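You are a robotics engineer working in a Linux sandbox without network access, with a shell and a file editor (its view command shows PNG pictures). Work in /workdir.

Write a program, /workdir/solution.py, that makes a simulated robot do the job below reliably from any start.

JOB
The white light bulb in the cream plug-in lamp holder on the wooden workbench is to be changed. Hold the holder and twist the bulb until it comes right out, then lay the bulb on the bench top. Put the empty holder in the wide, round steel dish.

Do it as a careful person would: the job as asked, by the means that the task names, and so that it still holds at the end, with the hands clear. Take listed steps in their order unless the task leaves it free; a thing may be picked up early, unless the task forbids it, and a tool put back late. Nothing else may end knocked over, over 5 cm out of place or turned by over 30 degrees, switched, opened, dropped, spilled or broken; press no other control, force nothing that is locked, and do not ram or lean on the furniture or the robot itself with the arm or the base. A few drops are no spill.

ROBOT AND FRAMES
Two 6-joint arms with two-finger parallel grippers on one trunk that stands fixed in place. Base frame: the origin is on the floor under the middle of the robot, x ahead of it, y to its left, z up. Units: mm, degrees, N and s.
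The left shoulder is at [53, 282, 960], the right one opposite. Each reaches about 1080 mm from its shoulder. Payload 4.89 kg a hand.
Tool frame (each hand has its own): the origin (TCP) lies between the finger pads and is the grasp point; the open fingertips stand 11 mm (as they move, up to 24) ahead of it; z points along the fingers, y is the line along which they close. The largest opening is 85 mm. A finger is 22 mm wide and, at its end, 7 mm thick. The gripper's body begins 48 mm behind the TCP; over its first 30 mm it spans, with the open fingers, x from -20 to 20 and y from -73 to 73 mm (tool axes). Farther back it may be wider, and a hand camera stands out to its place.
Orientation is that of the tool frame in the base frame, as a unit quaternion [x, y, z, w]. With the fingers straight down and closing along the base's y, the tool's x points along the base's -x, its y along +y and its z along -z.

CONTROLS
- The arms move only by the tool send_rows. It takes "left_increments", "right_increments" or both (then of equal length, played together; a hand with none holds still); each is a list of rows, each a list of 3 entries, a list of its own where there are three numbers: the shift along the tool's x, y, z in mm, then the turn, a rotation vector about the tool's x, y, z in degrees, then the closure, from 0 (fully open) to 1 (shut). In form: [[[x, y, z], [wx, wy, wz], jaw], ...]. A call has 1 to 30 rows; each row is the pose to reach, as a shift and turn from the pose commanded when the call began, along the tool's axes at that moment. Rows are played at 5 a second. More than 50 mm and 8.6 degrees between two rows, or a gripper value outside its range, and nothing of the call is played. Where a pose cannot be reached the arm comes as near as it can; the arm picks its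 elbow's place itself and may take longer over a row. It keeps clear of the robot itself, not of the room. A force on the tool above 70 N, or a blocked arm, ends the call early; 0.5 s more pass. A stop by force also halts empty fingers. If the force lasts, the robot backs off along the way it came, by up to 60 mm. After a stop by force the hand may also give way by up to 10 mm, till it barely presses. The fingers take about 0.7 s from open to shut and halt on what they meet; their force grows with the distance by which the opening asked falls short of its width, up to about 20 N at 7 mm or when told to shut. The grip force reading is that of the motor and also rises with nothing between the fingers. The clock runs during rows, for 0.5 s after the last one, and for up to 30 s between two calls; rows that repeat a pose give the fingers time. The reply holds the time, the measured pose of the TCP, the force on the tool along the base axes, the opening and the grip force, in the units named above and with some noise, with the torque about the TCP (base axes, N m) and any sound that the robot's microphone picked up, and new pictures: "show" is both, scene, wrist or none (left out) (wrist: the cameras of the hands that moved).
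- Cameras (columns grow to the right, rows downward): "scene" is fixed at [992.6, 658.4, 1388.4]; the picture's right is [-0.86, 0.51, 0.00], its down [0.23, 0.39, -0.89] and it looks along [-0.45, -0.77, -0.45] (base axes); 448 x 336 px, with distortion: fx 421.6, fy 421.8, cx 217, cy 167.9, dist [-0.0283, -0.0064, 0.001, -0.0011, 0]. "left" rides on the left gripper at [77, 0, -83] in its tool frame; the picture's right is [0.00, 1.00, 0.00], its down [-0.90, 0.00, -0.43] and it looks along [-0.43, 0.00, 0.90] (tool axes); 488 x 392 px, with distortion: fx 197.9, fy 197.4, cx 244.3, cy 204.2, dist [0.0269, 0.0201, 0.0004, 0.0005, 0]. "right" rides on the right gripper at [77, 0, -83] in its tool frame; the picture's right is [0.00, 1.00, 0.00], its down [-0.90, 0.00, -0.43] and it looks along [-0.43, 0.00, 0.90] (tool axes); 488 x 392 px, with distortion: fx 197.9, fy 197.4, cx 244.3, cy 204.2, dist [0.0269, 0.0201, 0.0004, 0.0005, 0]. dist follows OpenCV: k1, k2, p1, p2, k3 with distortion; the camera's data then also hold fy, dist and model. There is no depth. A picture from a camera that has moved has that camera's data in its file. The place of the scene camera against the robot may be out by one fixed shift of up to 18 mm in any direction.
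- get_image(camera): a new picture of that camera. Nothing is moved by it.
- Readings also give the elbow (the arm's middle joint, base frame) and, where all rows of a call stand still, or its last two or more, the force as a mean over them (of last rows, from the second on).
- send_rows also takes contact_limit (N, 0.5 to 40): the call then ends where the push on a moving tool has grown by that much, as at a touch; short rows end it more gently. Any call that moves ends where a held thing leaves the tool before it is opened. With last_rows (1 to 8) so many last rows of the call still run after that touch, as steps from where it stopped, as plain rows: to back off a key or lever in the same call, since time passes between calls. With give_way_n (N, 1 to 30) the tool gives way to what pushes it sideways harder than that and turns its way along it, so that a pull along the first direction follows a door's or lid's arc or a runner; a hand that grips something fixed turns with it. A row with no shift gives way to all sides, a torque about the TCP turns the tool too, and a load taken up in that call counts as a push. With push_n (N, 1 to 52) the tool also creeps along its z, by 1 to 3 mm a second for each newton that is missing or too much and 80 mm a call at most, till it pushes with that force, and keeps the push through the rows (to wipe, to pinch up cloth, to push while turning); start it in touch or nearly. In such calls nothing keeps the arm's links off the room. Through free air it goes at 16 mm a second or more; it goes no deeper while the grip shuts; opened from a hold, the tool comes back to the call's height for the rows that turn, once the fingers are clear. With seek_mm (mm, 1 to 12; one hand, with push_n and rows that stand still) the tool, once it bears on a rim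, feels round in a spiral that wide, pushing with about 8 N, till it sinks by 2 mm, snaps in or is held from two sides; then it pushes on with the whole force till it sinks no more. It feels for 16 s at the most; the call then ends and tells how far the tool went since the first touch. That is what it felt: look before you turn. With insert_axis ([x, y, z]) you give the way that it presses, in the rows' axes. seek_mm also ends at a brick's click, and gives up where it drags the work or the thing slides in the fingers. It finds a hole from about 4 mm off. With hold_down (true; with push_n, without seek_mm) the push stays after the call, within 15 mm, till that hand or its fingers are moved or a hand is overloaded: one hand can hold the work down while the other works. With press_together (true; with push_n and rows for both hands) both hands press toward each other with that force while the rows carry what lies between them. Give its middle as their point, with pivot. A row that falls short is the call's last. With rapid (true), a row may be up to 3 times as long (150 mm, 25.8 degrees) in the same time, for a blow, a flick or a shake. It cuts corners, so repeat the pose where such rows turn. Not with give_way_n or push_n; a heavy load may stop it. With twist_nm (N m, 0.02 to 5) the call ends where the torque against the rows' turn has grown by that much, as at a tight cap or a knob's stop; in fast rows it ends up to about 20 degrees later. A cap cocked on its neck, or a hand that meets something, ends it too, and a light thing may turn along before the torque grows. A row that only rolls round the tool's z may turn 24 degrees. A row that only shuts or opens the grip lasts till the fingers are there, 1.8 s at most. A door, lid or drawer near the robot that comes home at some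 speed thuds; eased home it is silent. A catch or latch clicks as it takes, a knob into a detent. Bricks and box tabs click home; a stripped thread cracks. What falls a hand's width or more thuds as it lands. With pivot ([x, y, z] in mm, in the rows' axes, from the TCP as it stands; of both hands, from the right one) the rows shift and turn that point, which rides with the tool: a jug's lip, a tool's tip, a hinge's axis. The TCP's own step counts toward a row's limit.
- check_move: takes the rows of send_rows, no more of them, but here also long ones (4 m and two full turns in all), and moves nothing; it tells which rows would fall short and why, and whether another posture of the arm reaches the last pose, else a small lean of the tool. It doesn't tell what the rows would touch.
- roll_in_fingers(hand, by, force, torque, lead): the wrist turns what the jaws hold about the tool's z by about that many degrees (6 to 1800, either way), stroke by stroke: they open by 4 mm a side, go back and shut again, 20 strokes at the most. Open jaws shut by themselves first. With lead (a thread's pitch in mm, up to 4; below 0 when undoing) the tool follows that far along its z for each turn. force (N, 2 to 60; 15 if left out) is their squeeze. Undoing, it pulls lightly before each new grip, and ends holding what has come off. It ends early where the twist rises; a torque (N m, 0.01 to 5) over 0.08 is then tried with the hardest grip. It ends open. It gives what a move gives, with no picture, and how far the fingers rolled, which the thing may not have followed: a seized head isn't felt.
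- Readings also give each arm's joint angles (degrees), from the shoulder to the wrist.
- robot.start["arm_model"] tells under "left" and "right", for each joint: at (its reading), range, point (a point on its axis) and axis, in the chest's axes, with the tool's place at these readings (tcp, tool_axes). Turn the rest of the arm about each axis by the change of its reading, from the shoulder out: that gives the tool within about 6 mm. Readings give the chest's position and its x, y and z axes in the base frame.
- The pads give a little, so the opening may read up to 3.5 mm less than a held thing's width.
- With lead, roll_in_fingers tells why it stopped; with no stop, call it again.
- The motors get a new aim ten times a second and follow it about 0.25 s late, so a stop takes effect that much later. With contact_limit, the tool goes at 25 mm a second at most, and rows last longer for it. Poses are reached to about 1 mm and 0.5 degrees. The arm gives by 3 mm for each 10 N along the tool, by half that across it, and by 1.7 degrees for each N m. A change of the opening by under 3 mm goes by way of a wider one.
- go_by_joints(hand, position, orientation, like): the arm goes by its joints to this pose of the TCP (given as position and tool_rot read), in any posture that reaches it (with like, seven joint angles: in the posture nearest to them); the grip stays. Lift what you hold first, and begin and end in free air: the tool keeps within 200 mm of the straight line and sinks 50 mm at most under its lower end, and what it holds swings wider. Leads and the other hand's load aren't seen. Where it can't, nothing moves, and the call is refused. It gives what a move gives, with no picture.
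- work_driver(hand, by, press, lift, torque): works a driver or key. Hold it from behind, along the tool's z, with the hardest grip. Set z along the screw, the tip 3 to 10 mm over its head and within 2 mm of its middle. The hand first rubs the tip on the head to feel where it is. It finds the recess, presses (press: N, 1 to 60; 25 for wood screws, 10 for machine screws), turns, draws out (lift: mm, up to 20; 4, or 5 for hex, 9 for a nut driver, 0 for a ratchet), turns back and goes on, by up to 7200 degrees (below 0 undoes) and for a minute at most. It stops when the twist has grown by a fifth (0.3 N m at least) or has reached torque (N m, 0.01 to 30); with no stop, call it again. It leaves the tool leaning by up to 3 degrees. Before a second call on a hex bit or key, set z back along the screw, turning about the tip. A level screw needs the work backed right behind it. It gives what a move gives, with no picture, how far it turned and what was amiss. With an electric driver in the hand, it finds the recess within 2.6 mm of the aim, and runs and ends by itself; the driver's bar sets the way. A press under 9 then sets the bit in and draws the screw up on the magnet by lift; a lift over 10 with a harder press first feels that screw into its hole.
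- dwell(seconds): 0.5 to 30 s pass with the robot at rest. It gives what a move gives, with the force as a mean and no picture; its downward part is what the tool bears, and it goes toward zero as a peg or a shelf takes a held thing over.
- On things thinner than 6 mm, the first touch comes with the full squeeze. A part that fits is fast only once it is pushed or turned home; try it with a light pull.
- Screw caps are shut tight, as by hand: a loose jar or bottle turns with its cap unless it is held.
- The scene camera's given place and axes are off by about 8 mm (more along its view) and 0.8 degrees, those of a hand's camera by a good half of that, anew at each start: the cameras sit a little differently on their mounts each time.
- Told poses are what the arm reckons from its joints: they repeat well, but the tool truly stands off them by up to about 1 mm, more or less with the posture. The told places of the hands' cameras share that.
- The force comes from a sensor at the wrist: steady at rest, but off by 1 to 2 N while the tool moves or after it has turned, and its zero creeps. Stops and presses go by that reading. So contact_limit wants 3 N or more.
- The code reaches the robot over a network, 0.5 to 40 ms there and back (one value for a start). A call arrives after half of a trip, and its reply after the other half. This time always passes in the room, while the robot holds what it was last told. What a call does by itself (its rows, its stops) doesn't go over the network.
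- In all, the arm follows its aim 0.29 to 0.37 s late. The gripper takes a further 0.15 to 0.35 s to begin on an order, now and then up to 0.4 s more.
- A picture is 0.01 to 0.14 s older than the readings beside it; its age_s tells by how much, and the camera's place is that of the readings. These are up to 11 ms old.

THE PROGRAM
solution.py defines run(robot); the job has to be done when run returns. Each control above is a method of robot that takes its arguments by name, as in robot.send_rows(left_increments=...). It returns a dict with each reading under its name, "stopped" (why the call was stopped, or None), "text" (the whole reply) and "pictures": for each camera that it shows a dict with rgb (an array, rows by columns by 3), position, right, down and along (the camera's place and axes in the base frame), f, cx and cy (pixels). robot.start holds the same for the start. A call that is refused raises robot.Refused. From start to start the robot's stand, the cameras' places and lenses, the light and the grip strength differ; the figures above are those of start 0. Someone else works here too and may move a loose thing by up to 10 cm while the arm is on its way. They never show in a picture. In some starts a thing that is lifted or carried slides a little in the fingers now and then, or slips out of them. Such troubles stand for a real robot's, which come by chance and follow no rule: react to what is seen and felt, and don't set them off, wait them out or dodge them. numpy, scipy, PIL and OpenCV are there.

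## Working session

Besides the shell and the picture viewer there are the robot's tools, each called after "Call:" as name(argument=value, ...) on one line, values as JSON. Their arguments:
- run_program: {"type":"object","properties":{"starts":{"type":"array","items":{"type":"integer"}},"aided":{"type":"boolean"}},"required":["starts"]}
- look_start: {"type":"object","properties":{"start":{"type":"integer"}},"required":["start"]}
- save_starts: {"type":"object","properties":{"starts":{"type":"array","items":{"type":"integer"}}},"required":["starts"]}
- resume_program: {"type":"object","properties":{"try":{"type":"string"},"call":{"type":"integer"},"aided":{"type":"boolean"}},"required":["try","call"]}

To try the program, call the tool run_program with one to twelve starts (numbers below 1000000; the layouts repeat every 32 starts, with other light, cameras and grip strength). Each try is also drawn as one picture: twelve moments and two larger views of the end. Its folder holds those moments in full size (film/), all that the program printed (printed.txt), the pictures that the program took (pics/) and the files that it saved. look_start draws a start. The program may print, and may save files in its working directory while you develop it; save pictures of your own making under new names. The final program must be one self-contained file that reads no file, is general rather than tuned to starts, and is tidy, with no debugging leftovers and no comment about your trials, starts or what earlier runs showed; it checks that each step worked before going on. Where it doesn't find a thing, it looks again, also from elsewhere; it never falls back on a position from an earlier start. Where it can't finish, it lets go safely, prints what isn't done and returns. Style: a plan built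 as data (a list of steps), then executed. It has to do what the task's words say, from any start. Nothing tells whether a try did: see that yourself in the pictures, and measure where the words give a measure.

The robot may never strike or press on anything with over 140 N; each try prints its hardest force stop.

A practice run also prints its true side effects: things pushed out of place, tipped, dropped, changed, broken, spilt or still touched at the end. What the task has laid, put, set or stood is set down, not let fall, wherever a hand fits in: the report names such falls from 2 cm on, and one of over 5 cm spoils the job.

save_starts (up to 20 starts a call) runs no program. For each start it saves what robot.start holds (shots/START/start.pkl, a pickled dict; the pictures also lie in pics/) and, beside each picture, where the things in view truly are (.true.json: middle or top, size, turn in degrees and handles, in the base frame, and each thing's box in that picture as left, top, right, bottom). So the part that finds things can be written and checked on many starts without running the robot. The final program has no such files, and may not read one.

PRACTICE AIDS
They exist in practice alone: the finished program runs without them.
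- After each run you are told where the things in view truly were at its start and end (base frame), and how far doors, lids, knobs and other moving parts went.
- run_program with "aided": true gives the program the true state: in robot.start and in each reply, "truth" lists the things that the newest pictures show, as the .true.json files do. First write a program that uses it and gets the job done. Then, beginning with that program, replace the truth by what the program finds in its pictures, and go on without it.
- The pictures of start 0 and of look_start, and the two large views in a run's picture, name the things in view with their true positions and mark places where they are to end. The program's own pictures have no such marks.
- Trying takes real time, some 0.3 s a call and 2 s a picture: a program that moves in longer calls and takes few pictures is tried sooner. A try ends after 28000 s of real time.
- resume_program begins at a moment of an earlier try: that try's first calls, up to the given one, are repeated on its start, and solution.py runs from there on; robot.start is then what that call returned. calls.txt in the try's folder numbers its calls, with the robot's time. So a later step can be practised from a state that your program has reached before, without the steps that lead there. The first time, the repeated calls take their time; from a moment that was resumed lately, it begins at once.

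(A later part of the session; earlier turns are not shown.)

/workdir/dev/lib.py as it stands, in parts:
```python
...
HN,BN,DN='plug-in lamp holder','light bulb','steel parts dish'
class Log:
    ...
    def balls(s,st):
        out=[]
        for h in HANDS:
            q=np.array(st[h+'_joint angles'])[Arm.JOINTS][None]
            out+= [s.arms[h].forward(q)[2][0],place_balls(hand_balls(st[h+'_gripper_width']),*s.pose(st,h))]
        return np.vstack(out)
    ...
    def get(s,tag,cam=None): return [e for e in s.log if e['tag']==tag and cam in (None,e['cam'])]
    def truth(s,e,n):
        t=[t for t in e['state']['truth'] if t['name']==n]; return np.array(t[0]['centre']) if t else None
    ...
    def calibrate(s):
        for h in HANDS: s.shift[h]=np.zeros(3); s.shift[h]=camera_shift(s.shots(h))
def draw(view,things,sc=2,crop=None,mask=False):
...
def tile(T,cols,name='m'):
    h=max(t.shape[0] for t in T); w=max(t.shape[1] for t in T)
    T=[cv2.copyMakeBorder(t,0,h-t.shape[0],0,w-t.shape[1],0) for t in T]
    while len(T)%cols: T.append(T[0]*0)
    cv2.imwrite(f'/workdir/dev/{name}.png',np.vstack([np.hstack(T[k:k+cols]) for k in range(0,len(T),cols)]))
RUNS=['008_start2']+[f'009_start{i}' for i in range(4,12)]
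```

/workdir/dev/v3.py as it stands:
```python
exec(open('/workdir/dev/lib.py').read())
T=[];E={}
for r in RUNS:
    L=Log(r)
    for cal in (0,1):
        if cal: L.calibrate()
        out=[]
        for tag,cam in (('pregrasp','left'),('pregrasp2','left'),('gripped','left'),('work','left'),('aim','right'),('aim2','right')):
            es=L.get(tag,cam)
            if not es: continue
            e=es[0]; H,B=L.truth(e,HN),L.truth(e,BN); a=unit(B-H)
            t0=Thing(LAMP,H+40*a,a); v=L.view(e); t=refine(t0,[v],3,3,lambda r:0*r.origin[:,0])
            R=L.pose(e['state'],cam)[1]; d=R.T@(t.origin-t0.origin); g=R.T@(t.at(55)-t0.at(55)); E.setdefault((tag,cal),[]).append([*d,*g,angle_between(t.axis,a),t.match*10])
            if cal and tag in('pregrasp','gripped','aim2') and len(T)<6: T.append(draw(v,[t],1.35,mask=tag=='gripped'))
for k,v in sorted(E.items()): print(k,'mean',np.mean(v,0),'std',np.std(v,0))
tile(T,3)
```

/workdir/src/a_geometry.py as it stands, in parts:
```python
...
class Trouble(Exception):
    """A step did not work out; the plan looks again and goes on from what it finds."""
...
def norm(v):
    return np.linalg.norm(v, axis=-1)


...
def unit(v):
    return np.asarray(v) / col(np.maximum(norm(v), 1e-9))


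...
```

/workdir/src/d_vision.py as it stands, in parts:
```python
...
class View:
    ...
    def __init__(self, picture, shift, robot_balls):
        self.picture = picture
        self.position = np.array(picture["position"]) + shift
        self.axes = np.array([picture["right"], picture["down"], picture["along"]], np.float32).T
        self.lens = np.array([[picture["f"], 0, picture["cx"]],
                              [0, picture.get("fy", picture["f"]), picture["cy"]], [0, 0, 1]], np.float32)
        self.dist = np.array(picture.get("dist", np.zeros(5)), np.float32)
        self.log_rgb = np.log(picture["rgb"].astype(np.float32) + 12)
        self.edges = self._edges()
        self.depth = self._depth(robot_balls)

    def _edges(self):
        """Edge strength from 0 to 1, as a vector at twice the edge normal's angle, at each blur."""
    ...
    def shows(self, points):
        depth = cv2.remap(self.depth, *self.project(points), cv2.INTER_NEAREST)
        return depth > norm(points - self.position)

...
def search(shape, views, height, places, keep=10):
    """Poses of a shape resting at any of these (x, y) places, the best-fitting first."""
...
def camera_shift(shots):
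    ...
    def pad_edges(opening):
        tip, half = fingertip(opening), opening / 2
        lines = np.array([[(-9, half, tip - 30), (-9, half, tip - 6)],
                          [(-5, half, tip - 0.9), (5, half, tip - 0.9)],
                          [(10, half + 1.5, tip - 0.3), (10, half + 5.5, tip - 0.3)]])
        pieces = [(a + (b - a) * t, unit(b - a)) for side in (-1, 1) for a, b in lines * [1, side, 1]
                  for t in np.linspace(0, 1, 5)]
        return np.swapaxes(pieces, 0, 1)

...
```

View /workdir/dev/m.png

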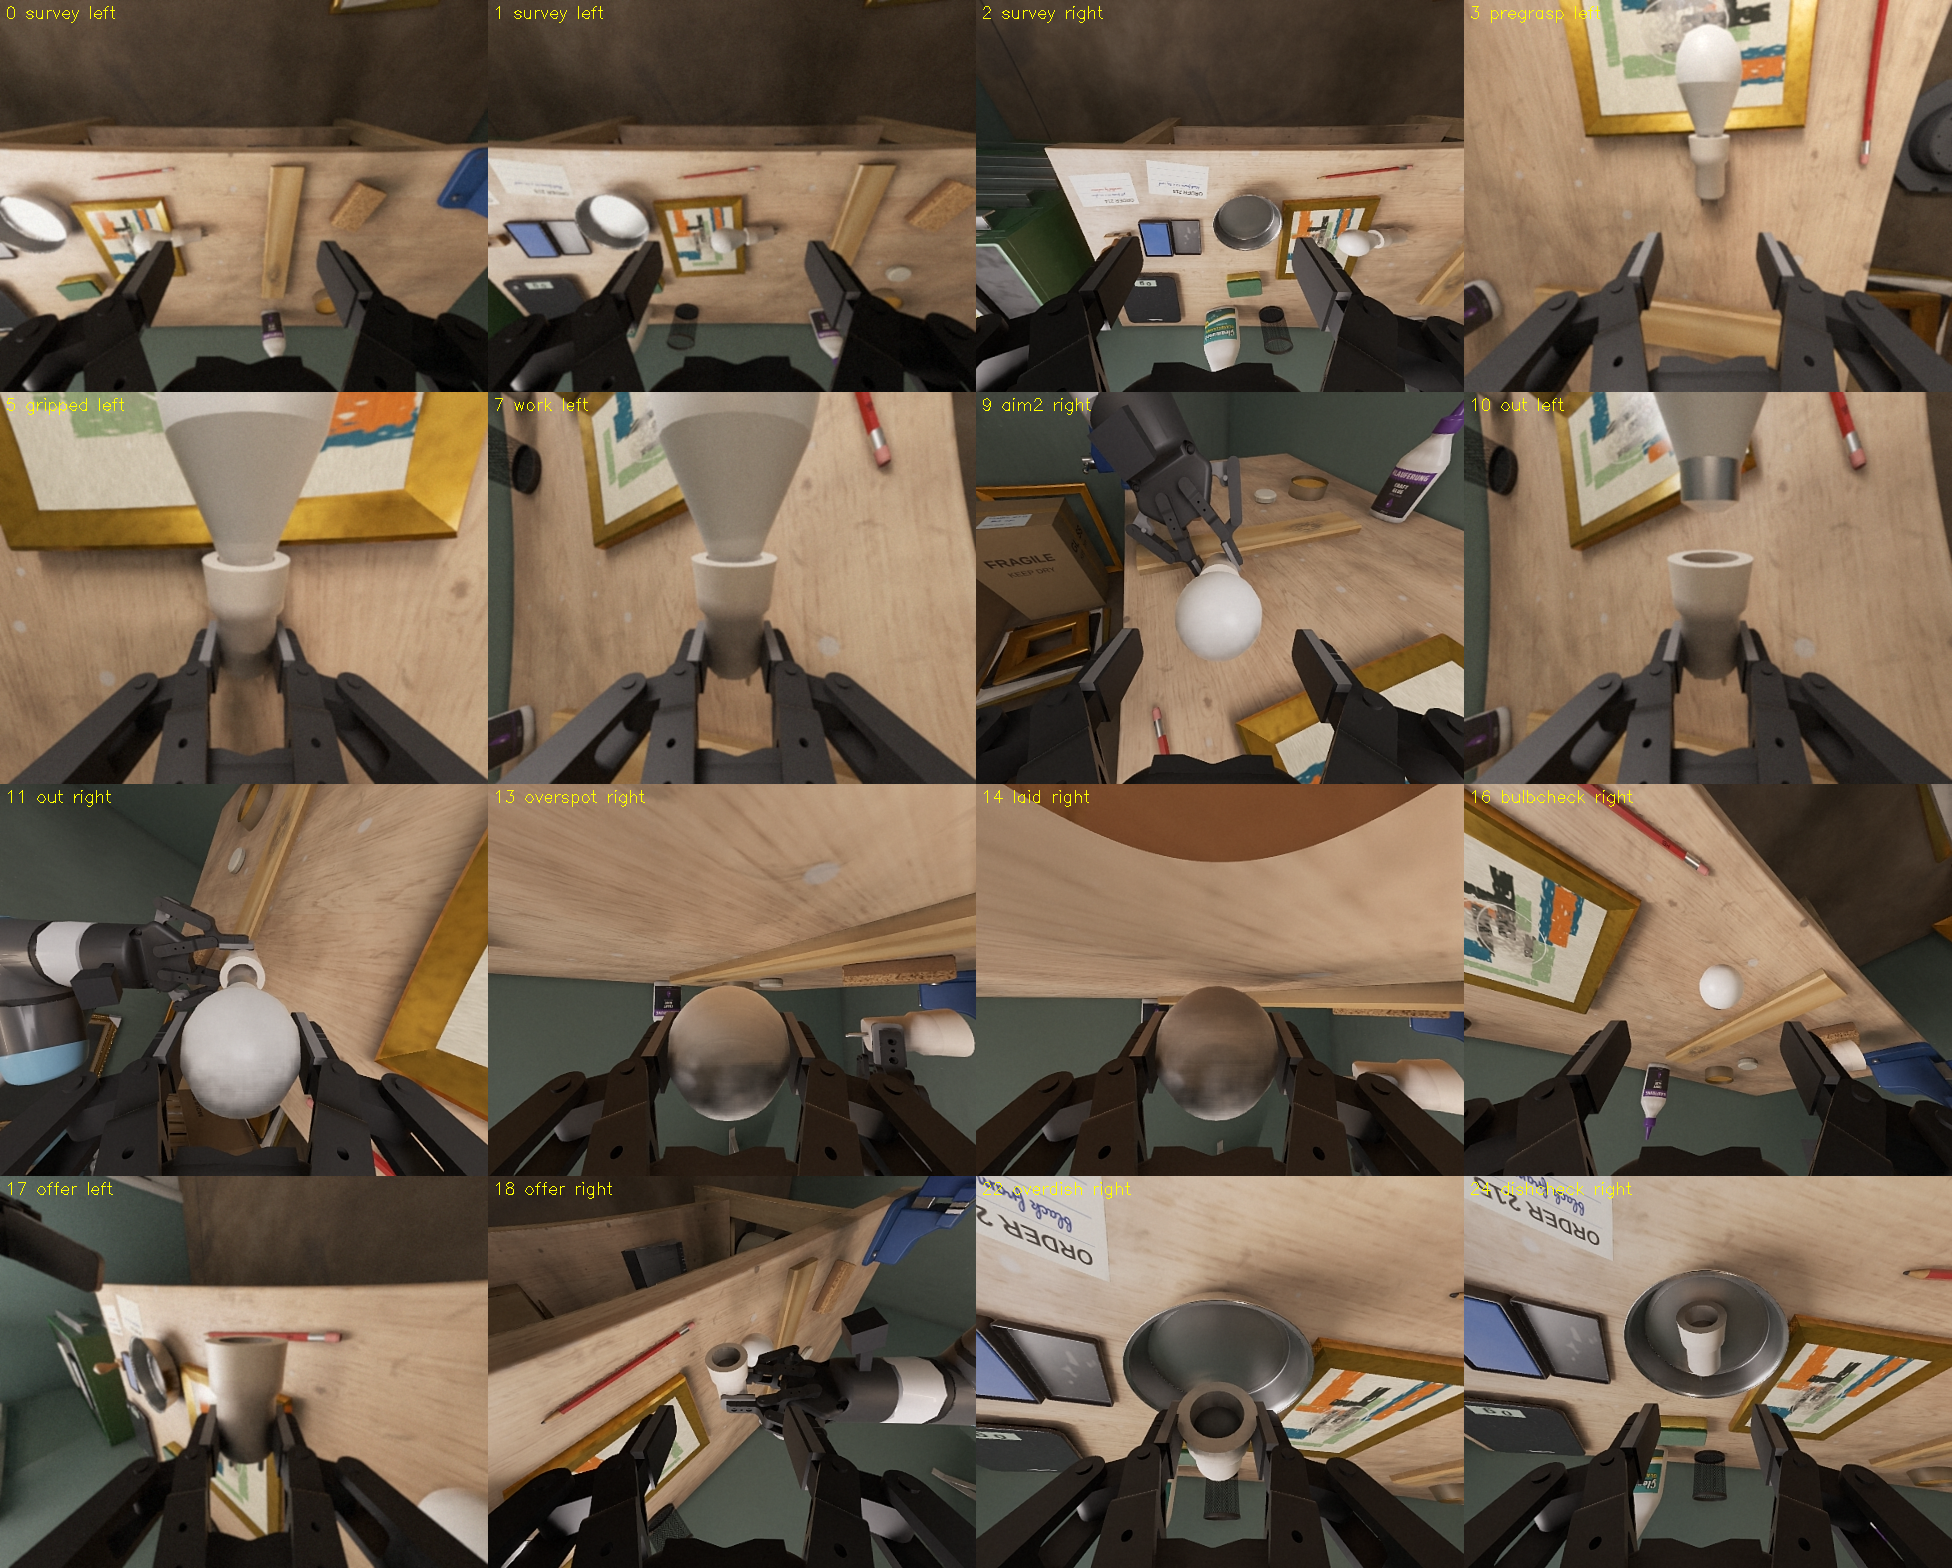

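```bash
cd /workdir && python3 - <<'E'
import re
p='src/d_vision.py'; s=open(p).read()
s=s.replace("[[(-9, half, tip - 30), (-9, half, tip - 6)],","[[(-11.3, half, tip - 30), (-11.3, half, tip - 6)],")
s=s.replace("[(-5, half, tip - 0.9), (5, half, tip - 0.9)],","[(-7, half, tip - 0.9), (3, half, tip - 0.9)],")
s=s.replace("[(10, half + 1.5, tip - 0.3), (10, half + 5.5, tip - 0.3)]])","[(7.7, half + 1.5, tip - 0.3), (7.7, half + 5.5, tip - 0.3)]])")
open(p,'w').write(s)
E
time python3 dev/v3.py
cat > src/e_bench.py <<'E'
# ---------------------------------------------------------------- the bench

class Bench:
    """The bench top: its height, and a map of where it is bare wood."""

    CELL = 4.0
    CORNER = np.array([400.0, -700.0])
    PLACES = CORNER + CELL * np.dstack(np.mgrid[:225, :350])
    CLUTTER = 35.0      # how high whatever is not bare wood is taken to stand

    def __init__(self, pairs):
        """pairs: two views from above by one and the same camera, for each camera."""
        self.height = 800.0
        for span, step in ((240, 6.0), (6, 0.5)):
            heights = self.height + np.arange(-span, span + step, step)
            self.height = max(heights, key=lambda z: sum(self._likeness(*pair, z) for pair in pairs))
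        self.bare = np.zeros(self.PLACES.shape[:2], bool)
        self.update([view for pair in pairs for view in pair])

    def _from_above(self, view, height):
        """The view laid flat on a level plane, and where it shows that plane well."""
        points = np.dstack([self.PLACES, np.full(self.PLACES.shape[:2], height)])
        steep = unit(view.position - points)[..., 2] > 0.6
        return view.sample(view.log_rgb, points), ndimage.binary_erosion(view.shows(points) & steep, iterations=3)

    def _likeness(self, first, second, height):
        (a, seen_a), (b, seen_b) = self._from_above(first, height), self._from_above(second, height)
        a, b = (np.tanh(20 * (cv2.GaussianBlur(c, (0, 0), 1) - cv2.GaussianBlur(c, (0, 0), 3))) for c in (a, b))
        return (a * b)[seen_a & seen_b].sum() / max((seen_a & seen_b).sum(), 3000)

    def update(self, views):
        """Renew the map wherever these views show the bench."""
        shown, taken = np.zeros_like(self.bare), np.zeros_like(self.bare)
        for view in views:
            colour, seen = self._from_above(view, self.height)
            colour = cv2.GaussianBlur(colour, (0, 0), 0.8)
            light, tint = colour.mean(2), np.diff(colour, axis=2)
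            sample = seen & (self.bare if self.bare.any() else light > np.median(light[seen]) - 0.15)
            if sample.sum() < 200:
                continue
            slope = norm(np.dstack(np.gradient(light)))
            odd = (norm(tint - np.median(tint[sample], 0)) > 0.11) | (slope > 0.045) \
                | (light < np.median(light[sample]) - 0.6)
            labels, _ = ndimage.label(odd & seen, np.ones((3, 3)))
            extents = [max(s.stop - s.start for s in box) for box in ndimage.find_objects(labels)]
            taken |= np.array([0, *extents])[labels] * self.CELL > 32
            shown |= seen
        self.bare = np.where(shown, ~taken, self.bare)
        self.distance = ndimage.distance_transform_edt(self.bare) * self.CELL

    def room(self, points):
        """How far it is from under these points to the nearest place that is not bare."""
        cells = np.rint((points[..., :2] - self.CORNER) / self.CELL).astype(int)
        cells = np.clip(cells, 0, np.array(self.bare.shape) - 1)
        return self.distance[cells[..., 0], cells[..., 1]]

    def over_top(self, balls):
        return (balls[..., 2] - balls[..., 3]).min(-1) - self.height

    def over_clutter(self, balls):
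        above = np.maximum(balls[..., 2] - self.height - self.CLUTTER, 0)
        return (np.hypot(self.room(balls), above) - balls[..., 3]).min(-1)


E
cat > dev/v4.py <<'E'
exec(open('/workdir/dev/lib.py').read())
T=[]
for r in RUNS:
    L=Log(r); L.calibrate(); V=[L.view(e) for e in L.get('survey')]
    t=time.time(); b=Bench([V[:2]]); b.update(V); print(r,b.height,time.time()-t)
    im=np.zeros((*b.bare.shape,3))
    for v in (V[2],V[1],V[0]):
        c,s=b._from_above(v,b.height); im[s]=(np.exp(c)-12)[s]
    im=im[:,:,::-1].clip(0,255).astype(np.uint8).copy(); m=im.copy(); m[~b.bare]=m[~b.bare]//3+np.array([80,0,0],np.uint8)
    T+=[cv2.resize(np.hstack([im,m]),None,fx=1.4,fy=1.4)]
tile(T,2)
E
python3 dev/v4.py
```

```text
('aim', 0) mean [ 1.2  0.4  3.5 -1.6  0.9  3.6  3.1  4.7] std [3.8 3.3 5.7 4.  3.6 5.7 1.7 0.4]
('aim', 1) mean [ 0.   1.4  4.1 -2.9  1.7  4.2  3.3  4.7] std [1.9 1.3 5.1 2.8 1.6 5.2 1.3 0.3]
('aim2', 0) mean [ 1.8 -0.5 -2.3  1.9 -0.6 -2.3  0.6  5.6] std [3.8 2.8 4.2 3.8 2.6 4.2 0.2 0.3]
('aim2', 1) mean [-0.   0.7 -0.5  0.4  0.6 -0.5  0.8  5.7] std [1.3 1.3 0.6 1.  1.1 0.6 0.5 0.3]
('gripped', 0) mean [ 2.5 -0.9  1.6  2.5 -1.   0.6  1.2  5.2] std [3.  2.4 3.3 3.  2.3 3.2 0.4 0.2]
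('gripped', 1) mean [ 0.2  0.3 -0.5  0.2  0.2 -1.5  1.2  5.2] std [0.5 0.7 0.8 0.5 1.1 0.9 0.4 0.3]
('pregrasp', 0) mean [ 3.1 -1.1  3.9  3.  -1.6  5.2  1.7  5.1] std [3.2 2.2 3.1 3.2 2.2 3.6 1.2 0.1]
('pregrasp', 1) mean [ 0.7  0.1  1.8  0.7 -0.4  3.   1.7  5.1] std [0.8 1.1 0.9 0.8 1.2 1.1 1.2 0.1]
('pregrasp2', 0) mean [ 2.3 -0.9  2.8  2.3 -1.4  1.4  1.6  5. ] std [3.1 2.3 3.3 3.1 2.3 3.3 0.5 0.1]
('pregrasp2', 1) mean [-0.   0.3  0.7 -0.  -0.2 -0.8  1.6  5. ] std [0.6 0.8 1.6 0.6 1.  2.  0.5 0.1]
('work', 0) mean [ 2.  -0.5  2.4  2.  -0.6  1.4  1.2  5.1] std [3.5 2.2 3.  3.4 2.5 3.2 0.4 0.3]
('work', 1) mean [ 0.  -0.1  0.4  0.  -0.2 -0.7  1.2  5.3] std [0.4 0.7 1.1 0.4 0.9 1.3 0.4 0.2]
008_start2 893.0 2.9429869651794434
009_start4 895.5 3.347209930419922
009_start5 892.5 3.890000820159912
009_start6 895.0 3.766512870788574
009_start7 893.5 2.951803684234619
009_start8 896.5 2.8810391426086426
009_start9 894.5 3.197357177734375
009_start10 895.5 3.9956395626068115
009_start11 891.5 3.4446232318878174
real	0m17.677s
user	0m27.635s
sys	0m2.283s
```

View /workdir/dev/m.png

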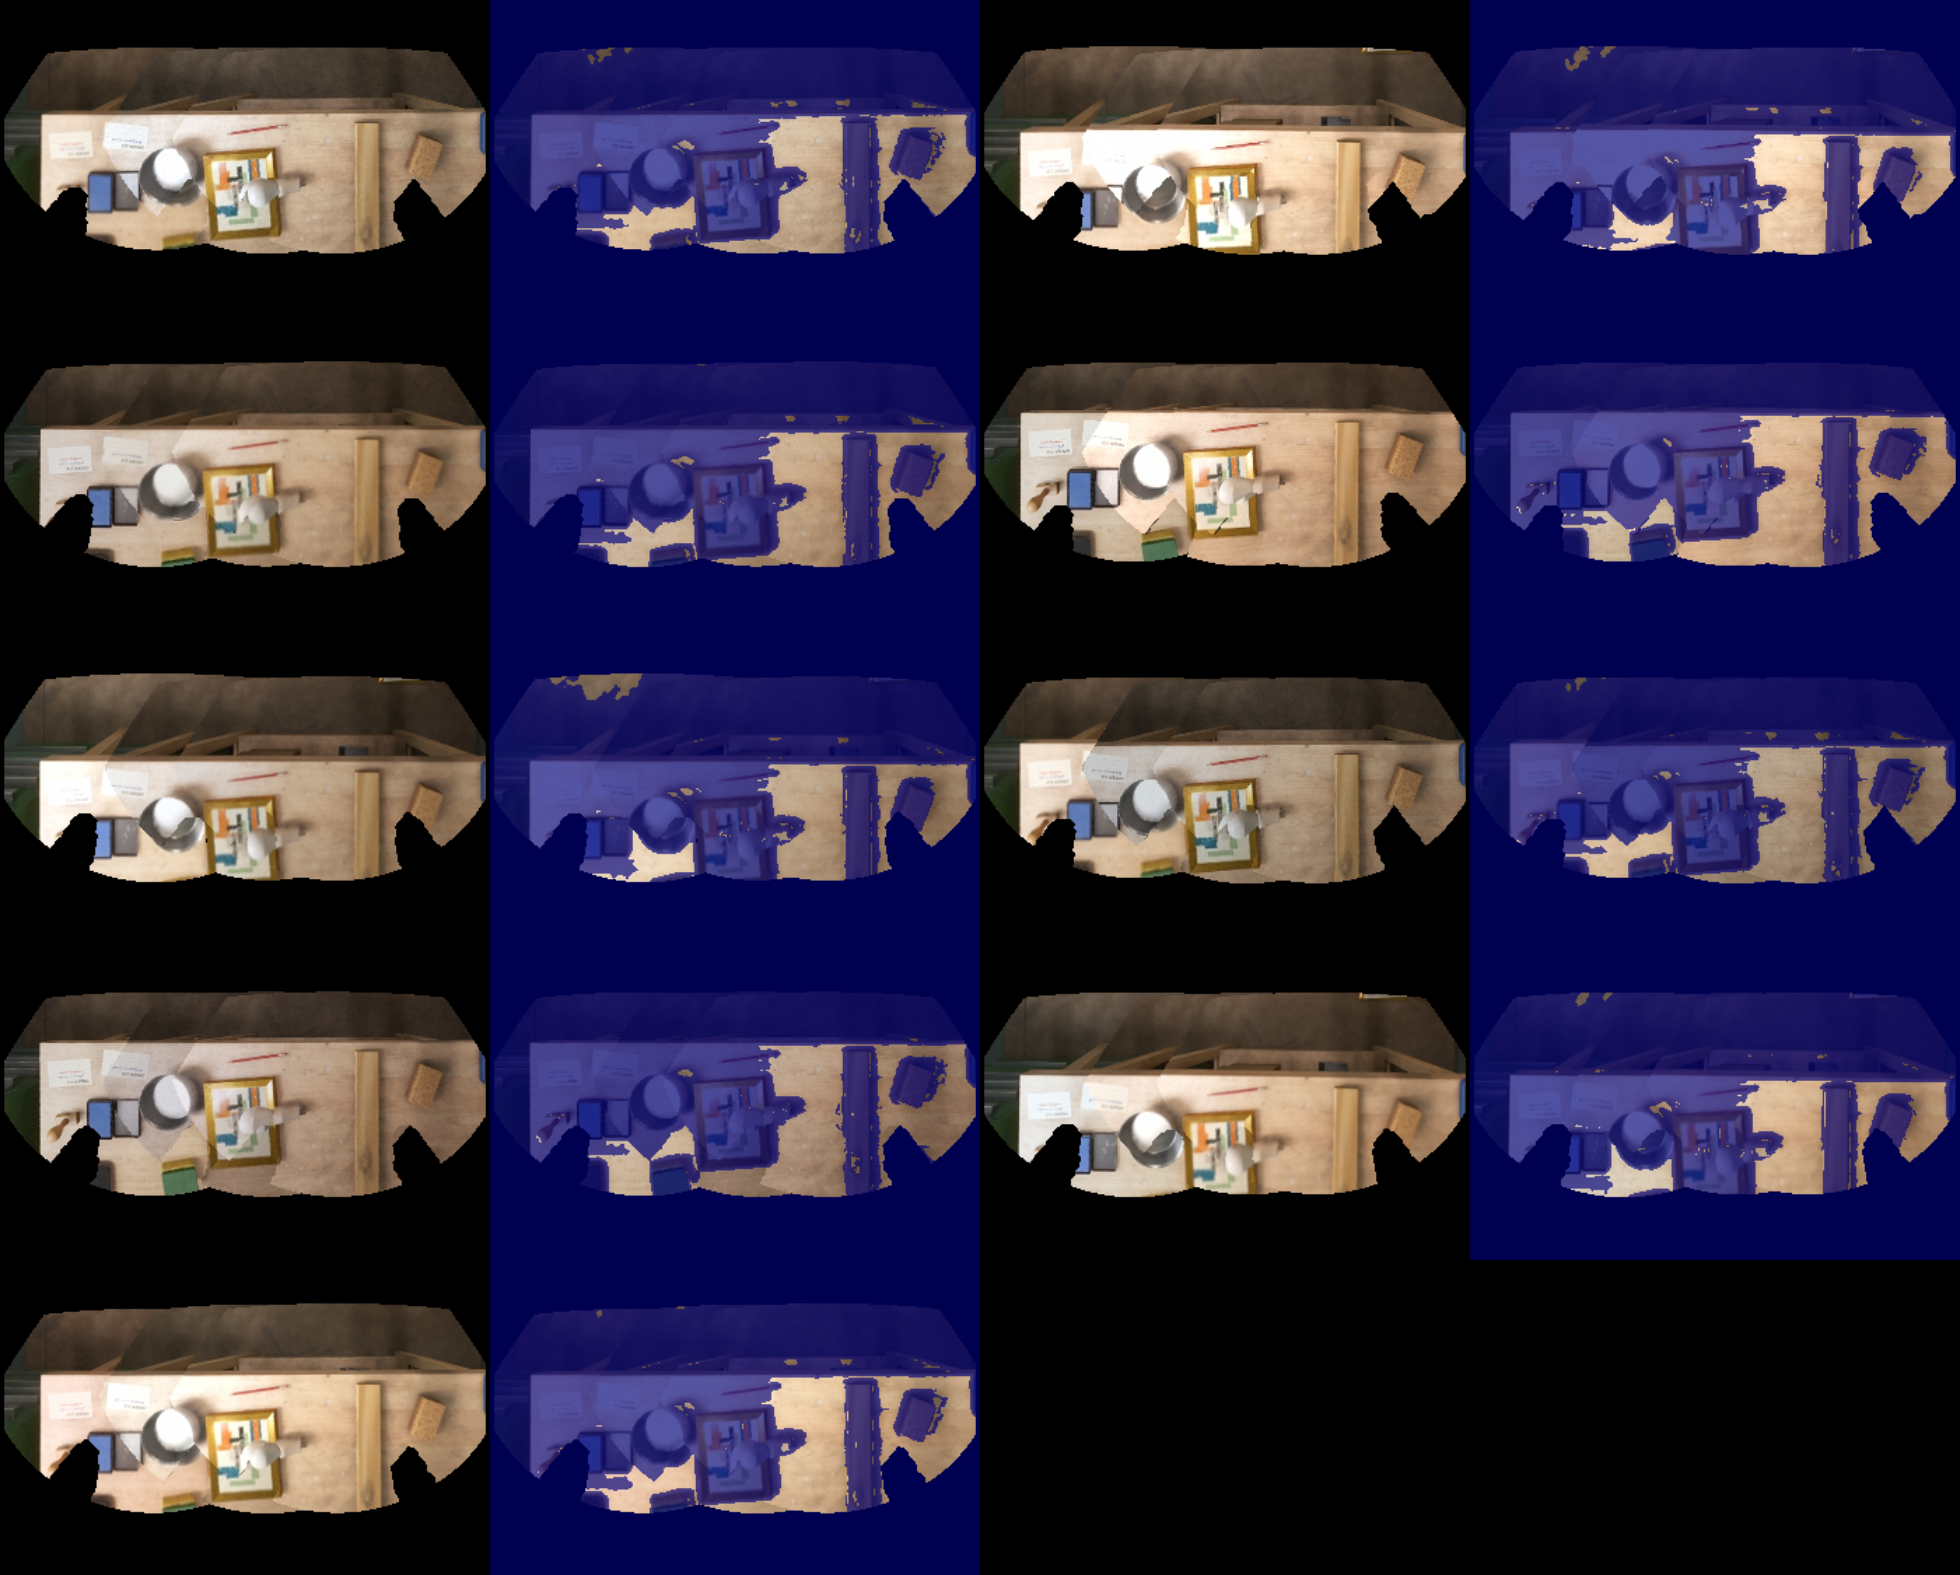

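```bash
cd /workdir && cat > dev/v5.py <<'E'
exec(open('/workdir/dev/lib.py').read())
def fine(view):
    g=view.log_rgb.mean(2); return np.tanh(40*(cv2.GaussianBlur(g,(0,0),0.8)-cv2.GaussianBlur(g,(0,0),2.5)))
for r in RUNS:
    L=Log(r); L.calibrate(); V=[L.view(e) for e in L.get('survey')]
    b=Bench([V[:2]]); b.update(V)
    P=b.PLACES[b.distance>12]
    W=[L.view(e) for e in L.get('pregrasp')[:1]]
    out=[]
    for A,B in ((V[0],V[1]),(V[1],V[2]),(V[0],W[0])):
        fa,fb=fine(A),fine(B); S=[]; Z=np.arange(860,905,0.5)
        for z in Z:
            p=np.column_stack([P,np.full(len(P),z)])[None]; s=A.shows(p)&B.shows(p)
            a,c=A.sample(fa,p)[s],B.sample(fb,p)[s]; S.append(np.corrcoef(a,c)[0,1])
        S=np.array(S); out.append((Z[S.argmax()],round(S.max(),2),round(np.median(S),2),int(s.sum())))
    print(r,b.height,out)
E
python3 dev/v5.py
```

```text
008_start2 893.0 [(np.float64(880.0), np.float64(0.58), np.float64(0.38), 3728), (np.float64(860.0), np.float64(-0.05), np.float64(-0.2), 2233), (np.float64(877.0), np.float64(0.29), np.float64(0.05), 2465)]
009_start4 895.5 [(np.float64(884.5), np.float64(0.52), np.float64(0.37), 2676), (np.float64(878.0), np.float64(0.38), np.float64(0.18), 1580), (np.float64(883.0), np.float64(0.45), np.float64(0.05), 1805)]
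009_start5 892.5 [(np.float64(878.5), np.float64(0.64), np.float64(0.43), 3929), (np.float64(887.5), np.float64(0.18), np.float64(0.08), 2206), (np.float64(880.0), np.float64(0.33), np.float64(0.05), 2441)]
009_start6 895.0 [(np.float64(882.0), np.float64(0.75), np.float64(0.53), 4970), (np.float64(885.5), np.float64(0.76), np.float64(0.39), 2924), (np.float64(879.0), np.float64(0.28), np.float64(0.03), 2972)]
009_start7 893.5 [(np.float64(886.0), np.float64(0.57), np.float64(0.43), 2997), (np.float64(879.5), np.float64(0.46), np.float64(0.21), 2069), (np.float64(884.5), np.float64(0.36), np.float64(0.04), 1988)]
009_start8 896.5 [(np.float64(882.5), np.float64(0.6), np.float64(0.4), 3529), (np.float64(874.5), np.float64(0.25), np.float64(0.1), 2178), (np.float64(884.5), np.float64(0.25), np.float64(0.04), 2303)]
009_start9 894.5 [(np.float64(877.5), np.float64(0.58), np.float64(0.41), 4909), (np.float64(883.0), np.float64(0.6), np.float64(0.31), 2582), (np.float64(880.5), np.float64(0.36), np.float64(0.03), 3059)]
009_start10 895.5 [(np.float64(882.5), np.float64(0.49), np.float64(0.37), 2853), (np.float64(883.0), np.float64(0.59), np.float64(0.28), 1711), (np.float64(885.5), np.float64(0.19), np.float64(0.07), 1956)]
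009_start11 891.5 [(np.float64(881.5), np.float64(0.76), np.float64(0.54), 3973), (np.float64(885.5), np.float64(0.15), np.float64(0.11), 1872), (np.float64(880.5), np.float64(0.34), np.float64(0.04), 2490)]
```

```bash
cd /workdir && cat > src/e_bench.py <<'E'
# ---------------------------------------------------------------- the bench

class Bench:
    """The bench top: its height, and a map of where it is bare wood."""

    CELL = 4.0
    CORNER = np.array([400.0, -700.0])
    PLACES = CORNER + CELL * np.dstack(np.mgrid[:225, :350])
    CLUTTER = 35.0      # how high whatever is not bare wood is taken to stand

    def __init__(self, pairs):
        """pairs: for each camera, two views from above. Bare wood has the last word on the height."""
        views = [view for pair in pairs for view in pair]
        self.bare = np.zeros(self.PLACES.shape[:2], bool)
        self.height = self._level(pairs, self.PLACES[::2, ::2].reshape(-1, 2), np.arange(600.0, 1060.0, 4.0))
        self.update(views)
        wood = self.PLACES[self.distance > 12]
        if len(wood) < 500:
            raise Trouble("too little of the bench top is in sight")
        self.height = self._level(pairs, wood[::1 + len(wood) // 20000], self.height + np.arange(-30, 8, 0.5))
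        self.update(views)

    @staticmethod
    def _level(pairs, places, heights):
        """The height at which the two views of each pair show the same grain at these places."""
        def likeness(height):
            points, total = np.column_stack([places, np.full(len(places), height)])[None], 0.0
            for pair in pairs:
                seen = pair[0].shows(points) & pair[1].shows(points)
                a, b = (view.sample(view.grain, points)[seen] for view in pair)
                total += a @ b / np.sqrt((a @ a + 10) * (b @ b + 10)) * np.sqrt(seen.mean())
            return total
        return max(heights, key=likeness)

    def update(self, views):
        """Renew the map wherever these views show the bench from above."""
        points = np.dstack([self.PLACES, np.full(self.bare.shape, self.height)])
        shown, taken = np.zeros_like(self.bare), np.zeros_like(self.bare)
        for view in views:
            steep = unit(view.position - points)[..., 2] > 0.7
            seen = ndimage.binary_erosion(view.shows(points) & steep, iterations=3)
            if seen.sum() < 500:
                continue
            colour = cv2.GaussianBlur(view.sample(view.log_rgb, points), (0, 0), 0.8)
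            light, tint = colour.mean(2), np.diff(colour, axis=2)
            wood = seen & (self.bare if self.bare.any() else light > np.percentile(light[seen], 80) - 0.4)
            if wood.sum() < 300:
                continue
            odd = (norm(tint - np.median(tint[wood], 0)) > 0.11) | (light < np.median(light[wood]) - 0.6) \
                | (np.hypot(*np.gradient(light)) > 0.045)
            labels, _ = ndimage.label(odd & seen, np.ones((3, 3)))
            extents = [max(s.stop - s.start for s in box) for box in ndimage.find_objects(labels)]
            taken |= np.array([0, *extents])[labels] * self.CELL > 32
            shown |= seen
        self.bare = np.where(shown, ~taken, self.bare)
        self.distance = ndimage.distance_transform_edt(self.bare) * self.CELL

    def room(self, points):
        """How far it is from under these points to the nearest place that is not bare."""
        cells = np.rint((points[..., :2] - self.CORNER) / self.CELL).astype(int)
        cells = np.clip(cells, 0, np.array(self.bare.shape) - 1)
        return self.distance[cells[..., 0], cells[..., 1]]

    def over_top(self, balls):
        return (balls[..., 2] - balls[..., 3]).min(-1) - self.height

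    def over_clutter(self, balls):
        above = np.maximum(balls[..., 2] - self.height - self.CLUTTER, 0)
        return (np.hypot(self.room(balls), above) - balls[..., 3]).min(-1)


E
python3 - <<'E'
p='/workdir/src/d_vision.py'; s=open(p).read()
s=s.replace("""        self.edges = self._edges()
""","""        grey = self.log_rgb.mean(2)
        self.grain = np.tanh(40 * (cv2.GaussianBlur(grey, (0, 0), 0.8) - cv2.GaussianBlur(grey, (0, 0), 2.5)))
        self.edges = self._edges()
""")
open(p,'w').write(s)
E
cat > dev/v6.py <<'E'
exec(open('/workdir/dev/lib.py').read())
T=[]
for r in RUNS[:6]:
    L=Log(r); L.calibrate(); E=L.get('survey'); V=[L.view(e) for e in E]
    t=time.time(); b=Bench([V[:2]]); b.update(V); print(r,b.height,round(time.time()-t,1))
    P=Bench.PLACES[::2,::2].reshape(-1,2); P=P[(P[:,0]>650)&(P[:,0]<1150)&(abs(P[:,1])<500)]; P=P[b.room(P)<6]
    for sh,n in ((LAMP,HN),(DISH,DN)):
        t=time.time(); F=search(sh,V,880,P); tr=L.truth(E[0],n)
        print('  ',sh.name,len(P),round(time.time()-t,1),[(round(f.match,2),(f.at(-40. if sh is LAMP else 21.)-tr).round()) for f in F[:4]])
        if sh is DISH: T+=[draw(v,[F0[0],F[0]],1.3) for v in V]
        F0=F
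tile(T[:9],3)
E
python3 dev/v6.py
```

```text
008_start2 880.0 0.5
   lamp 6765 12.6 [(0.31, array([ 109., -577.,   -2.])), (0.31, array([ 108., -577.,   -1.])), (0.31, array([ 107., -576.,   -1.])), (0.3, array([ 106., -578.,    0.]))]
   dish 6765 0.3 [(0.49, array([-1.,  1.,  2.])), (0.26, array([-33.,  23.,  -0.])), (0.26, array([-33.,  23.,  -1.]))]
009_start4 882.5 0.8
   lamp 6844 13.0 [(0.28, array([-57., 206.,   4.])), (0.27, array([-128., -159.,    4.])), (0.27, array([-129., -148.,    4.])), (0.26, array([-37., 283.,   1.]))]
   dish 6844 0.3 [(0.35, array([-4.,  6., -2.])), (0.35, array([-3.,  6., -2.])), (0.35, array([-3.,  6., -2.]))]
009_start5 879.5 0.8
   lamp 6746 12.4 [(0.34, array([ 2., -3.,  3.])), (0.29, array([-119., -180.,    2.])), (0.27, array([  98., -569.,    8.])), (0.27, array([  96., -569.,    9.]))]
   dish 6746 0.3 [(0.53, array([0., 0., 1.])), (0.53, array([0., 0., 1.])), (0.25, array([-33.,  21.,  -0.])), (0.23, array([-32.,  33.,  -0.]))]
009_start6 880.0 0.8
   lamp 6409 12.5 [(0.25, array([ 278., -520.,    3.])), (0.25, array([ 264., -522.,   -1.])), (0.24, array([ 100., -581.,    8.])), (0.23, array([ -26., -457.,    9.]))]
   dish 6409 0.3 [(0.54, array([-1., -1.,  2.])), (0.54, array([-1., -1.,  2.])), (0.25, array([-30.,  21.,  -1.])), (0.19, array([-8., 21.,  1.]))]
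009_start7 881.0 0.9
   lamp 6895 13.2 [(0.29, array([ 102., -571.,   -1.])), (0.29, array([ 103., -570.,   -1.])), (0.29, array([ 103., -569.,   -1.])), (0.28, array([-185.,  408.,    6.]))]
   dish 6895 0.2 [(0.57, array([-1., -0.,  1.])), (0.23, array([-36.,  21.,  -1.]))]
009_start8 878.5 0.8
   lamp 6732 12.8 [(0.25, array([ 2., -3.,  4.])), (0.24, array([-218.,  273.,   -1.])), (0.24, array([  77., -516.,   -0.])), (0.21, array([ -14., -552.,    1.]))]
   dish 6732 0.3 [(0.46, array([ 1., -2.,  2.])), (0.28, array([-29.,  18.,  -0.]))]
```

View /workdir/dev/m.png

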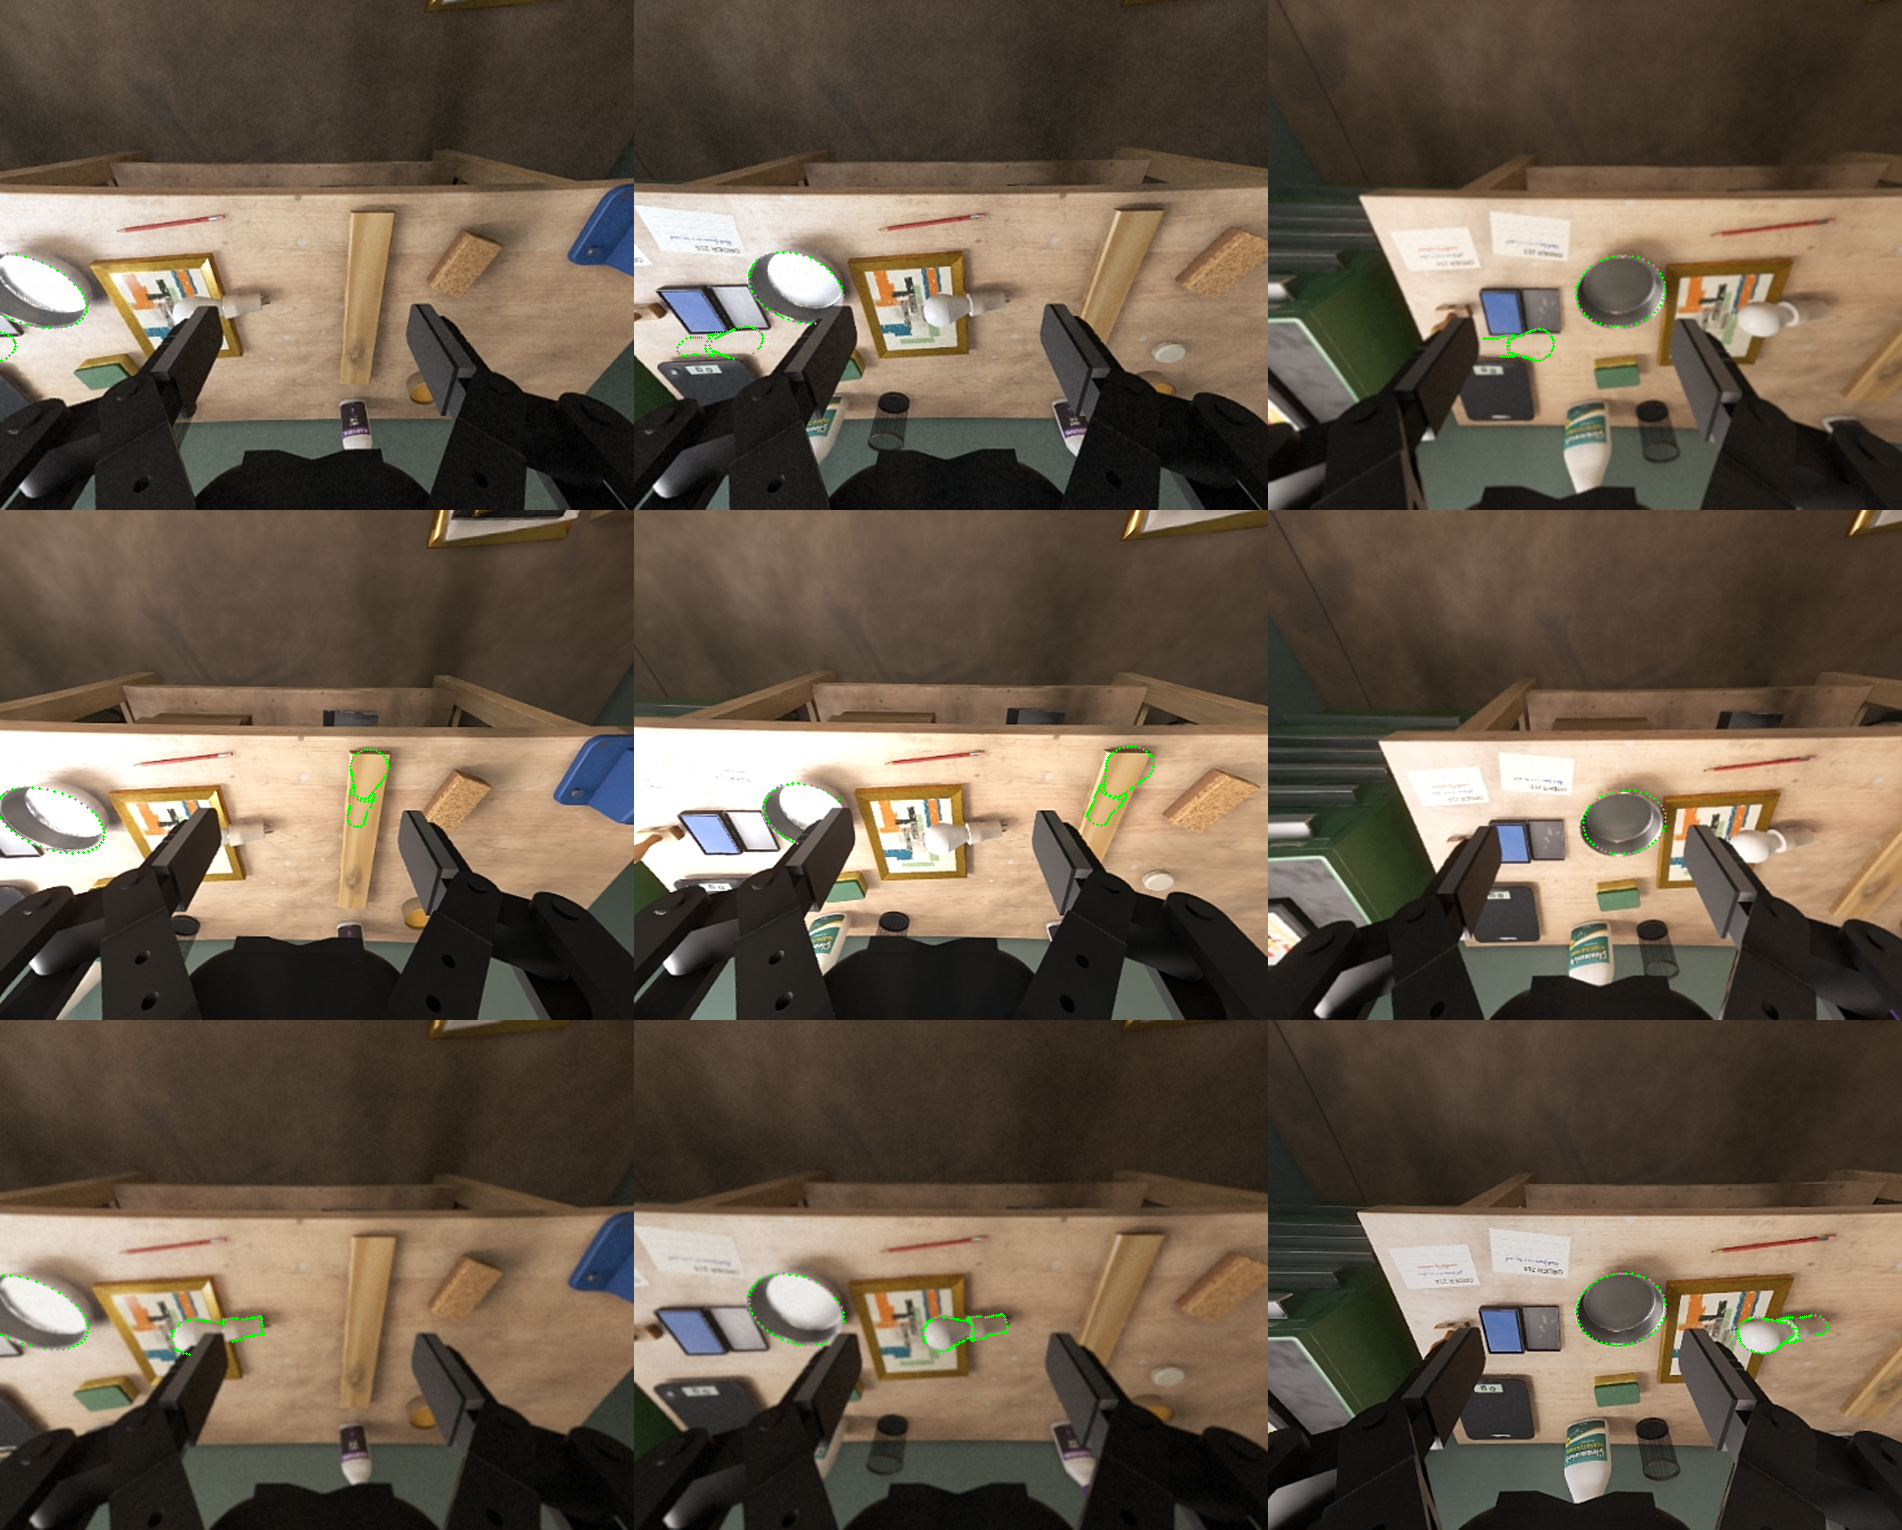

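```bash
cd /workdir && cat > dev/v7.py <<'E'
exec(open('/workdir/dev/lib.py').read())
np.set_printoptions(precision=2)
A={}
for r in RUNS:
    L=Log(r); L.calibrate(); E=L.get('survey'); V=[L.view(e) for e in E]
    b=Bench([V[:2]]); b.update(V); W=np.column_stack([b.PLACES[b.distance>8],np.full((b.distance>8).sum(),880.)])[None][:,:30000]
    for k,e in enumerate(E+L.get('pregrasp')+L.get('bulbcheck')+L.get('dishcheck')):
        v=L.view(e); s=v.shows(W)
        if s.sum()<50: print('nowood',r,e['tag']); continue
        wood=np.median(v.sample(v.log_rgb,W)[s],0)
        H,B=L.truth(e,HN),L.truth(e,BN)
        if e['tag']=='bulbcheck': pts={'b':B+[-12,-12,5]}
        elif e['tag']=='dishcheck': pts={'h':H}
        else:
            a=unit(B-H); pts={s:H+a*(40+s) for s in (55,20,-13,-50)}
        A.setdefault((k,e['tag'],'wood'),[]).append([wood.mean(),*np.diff(wood)])
        for n,p in pts.items():
            if v.shows(p[None,None])[0,0]:
                c=v.sample(cv2.GaussianBlur(v.log_rgb,(0,0),2),p[None,None])[0,0]-wood
                A.setdefault((k,e['tag'],n),[]).append([c.mean(),*np.diff(c)])
for k,v in A.items(): print(k,len(v),'mean',np.mean(v,0),'min',np.min(v,0),'max',np.max(v,0))
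E
python3 dev/v7.py
```

```text
(0, 'survey', 'wood') 9 mean [ 5.19 -0.16 -0.19] min [ 5.04 -0.18 -0.21] max [ 5.39 -0.13 -0.17]
(0, 'survey', -13) 9 mean [-0.02  0.04  0.05] min [-0.11  0.    0.02] max [0.04 0.05 0.07]
(0, 'survey', -50) 9 mean [-0.12  0.01  0.03] min [-0.18 -0.01  0.01] max [-0.08  0.02  0.04]
(1, 'survey', 'wood') 9 mean [ 5.1  -0.18 -0.21] min [ 4.88 -0.21 -0.23] max [ 5.38 -0.15 -0.18]
(1, 'survey', 55) 9 mean [0.16 0.13 0.15] min [-0.    0.1   0.12] max [0.25 0.14 0.17]
(1, 'survey', 20) 9 mean [-0.19  0.08  0.09] min [-0.23  0.06  0.07] max [-0.16  0.09  0.1 ]
(1, 'survey', -13) 9 mean [-0.14  0.05  0.06] min [-0.27  0.01  0.02] max [-0.08  0.07  0.08]
(1, 'survey', -50) 9 mean [-0.25  0.01  0.03] min [-0.3  -0.01  0.01] max [-0.2   0.03  0.06]
(2, 'survey', 'wood') 9 mean [ 5.04 -0.18 -0.21] min [ 4.53 -0.23 -0.25] max [ 5.22 -0.12 -0.17]
(2, 'survey', 55) 9 mean [0.41 0.15 0.19] min [0.2  0.12 0.16] max [1.   0.18 0.21]
(2, 'survey', 20) 9 mean [0.05 0.09 0.1 ] min [-0.17  0.06  0.07] max [0.64 0.11 0.12]
(2, 'survey', -13) 9 mean [0.12 0.09 0.12] min [-0.12  0.04  0.07] max [0.73 0.12 0.15]
(2, 'survey', -50) 9 mean [-0.19 -0.    0.02] min [-0.34 -0.03 -0.01] max [0.38 0.03 0.05]
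(3, 'pregrasp', 'wood') 9 mean [ 5.11 -0.17 -0.2 ] min [ 5.01 -0.2  -0.22] max [ 5.23 -0.15 -0.17]
(3, 'pregrasp', 55) 9 mean [0.26 0.14 0.17] min [0.23 0.13 0.16] max [0.29 0.15 0.17]
(3, 'pregrasp', 20) 9 mean [-0.04  0.09  0.1 ] min [-0.07  0.07  0.08] max [-0.02  0.11  0.12]
(3, 'pregrasp', -13) 9 mean [0.11 0.09 0.1 ] min [0.04 0.07 0.08] max [0.14 0.1  0.1 ]
(3, 'pregrasp', -50) 9 mean [-0.16  0.05  0.05] min [-0.23  0.02  0.02] max [-0.13  0.06  0.07]
(4, 'bulbcheck', 'wood') 7 mean [ 5.05 -0.19 -0.22] min [ 4.93 -0.23 -0.24] max [ 5.31 -0.16 -0.2 ]
(4, 'bulbcheck', 'b') 7 mean [0.34 0.16 0.19] min [0.28 0.15 0.18] max [0.38 0.16 0.2 ]
(5, 'dishcheck', 'wood') 7 mean [ 5.09 -0.18 -0.22] min [ 4.99 -0.22 -0.24] max [ 5.31 -0.15 -0.2 ]
(5, 'dishcheck', 'h') 7 mean [0.31 0.13 0.17] min [0.25 0.12 0.16] max [0.37 0.17 0.2 ]
(0, 'survey', 55) 5 mean [0.03 0.09 0.11] min [-0.24  0.07  0.09] max [0.16 0.1  0.14]
(0, 'survey', 20) 2 mean [-0.03  0.06  0.07] min [-0.03  0.06  0.07] max [-0.02  0.06  0.07]
```

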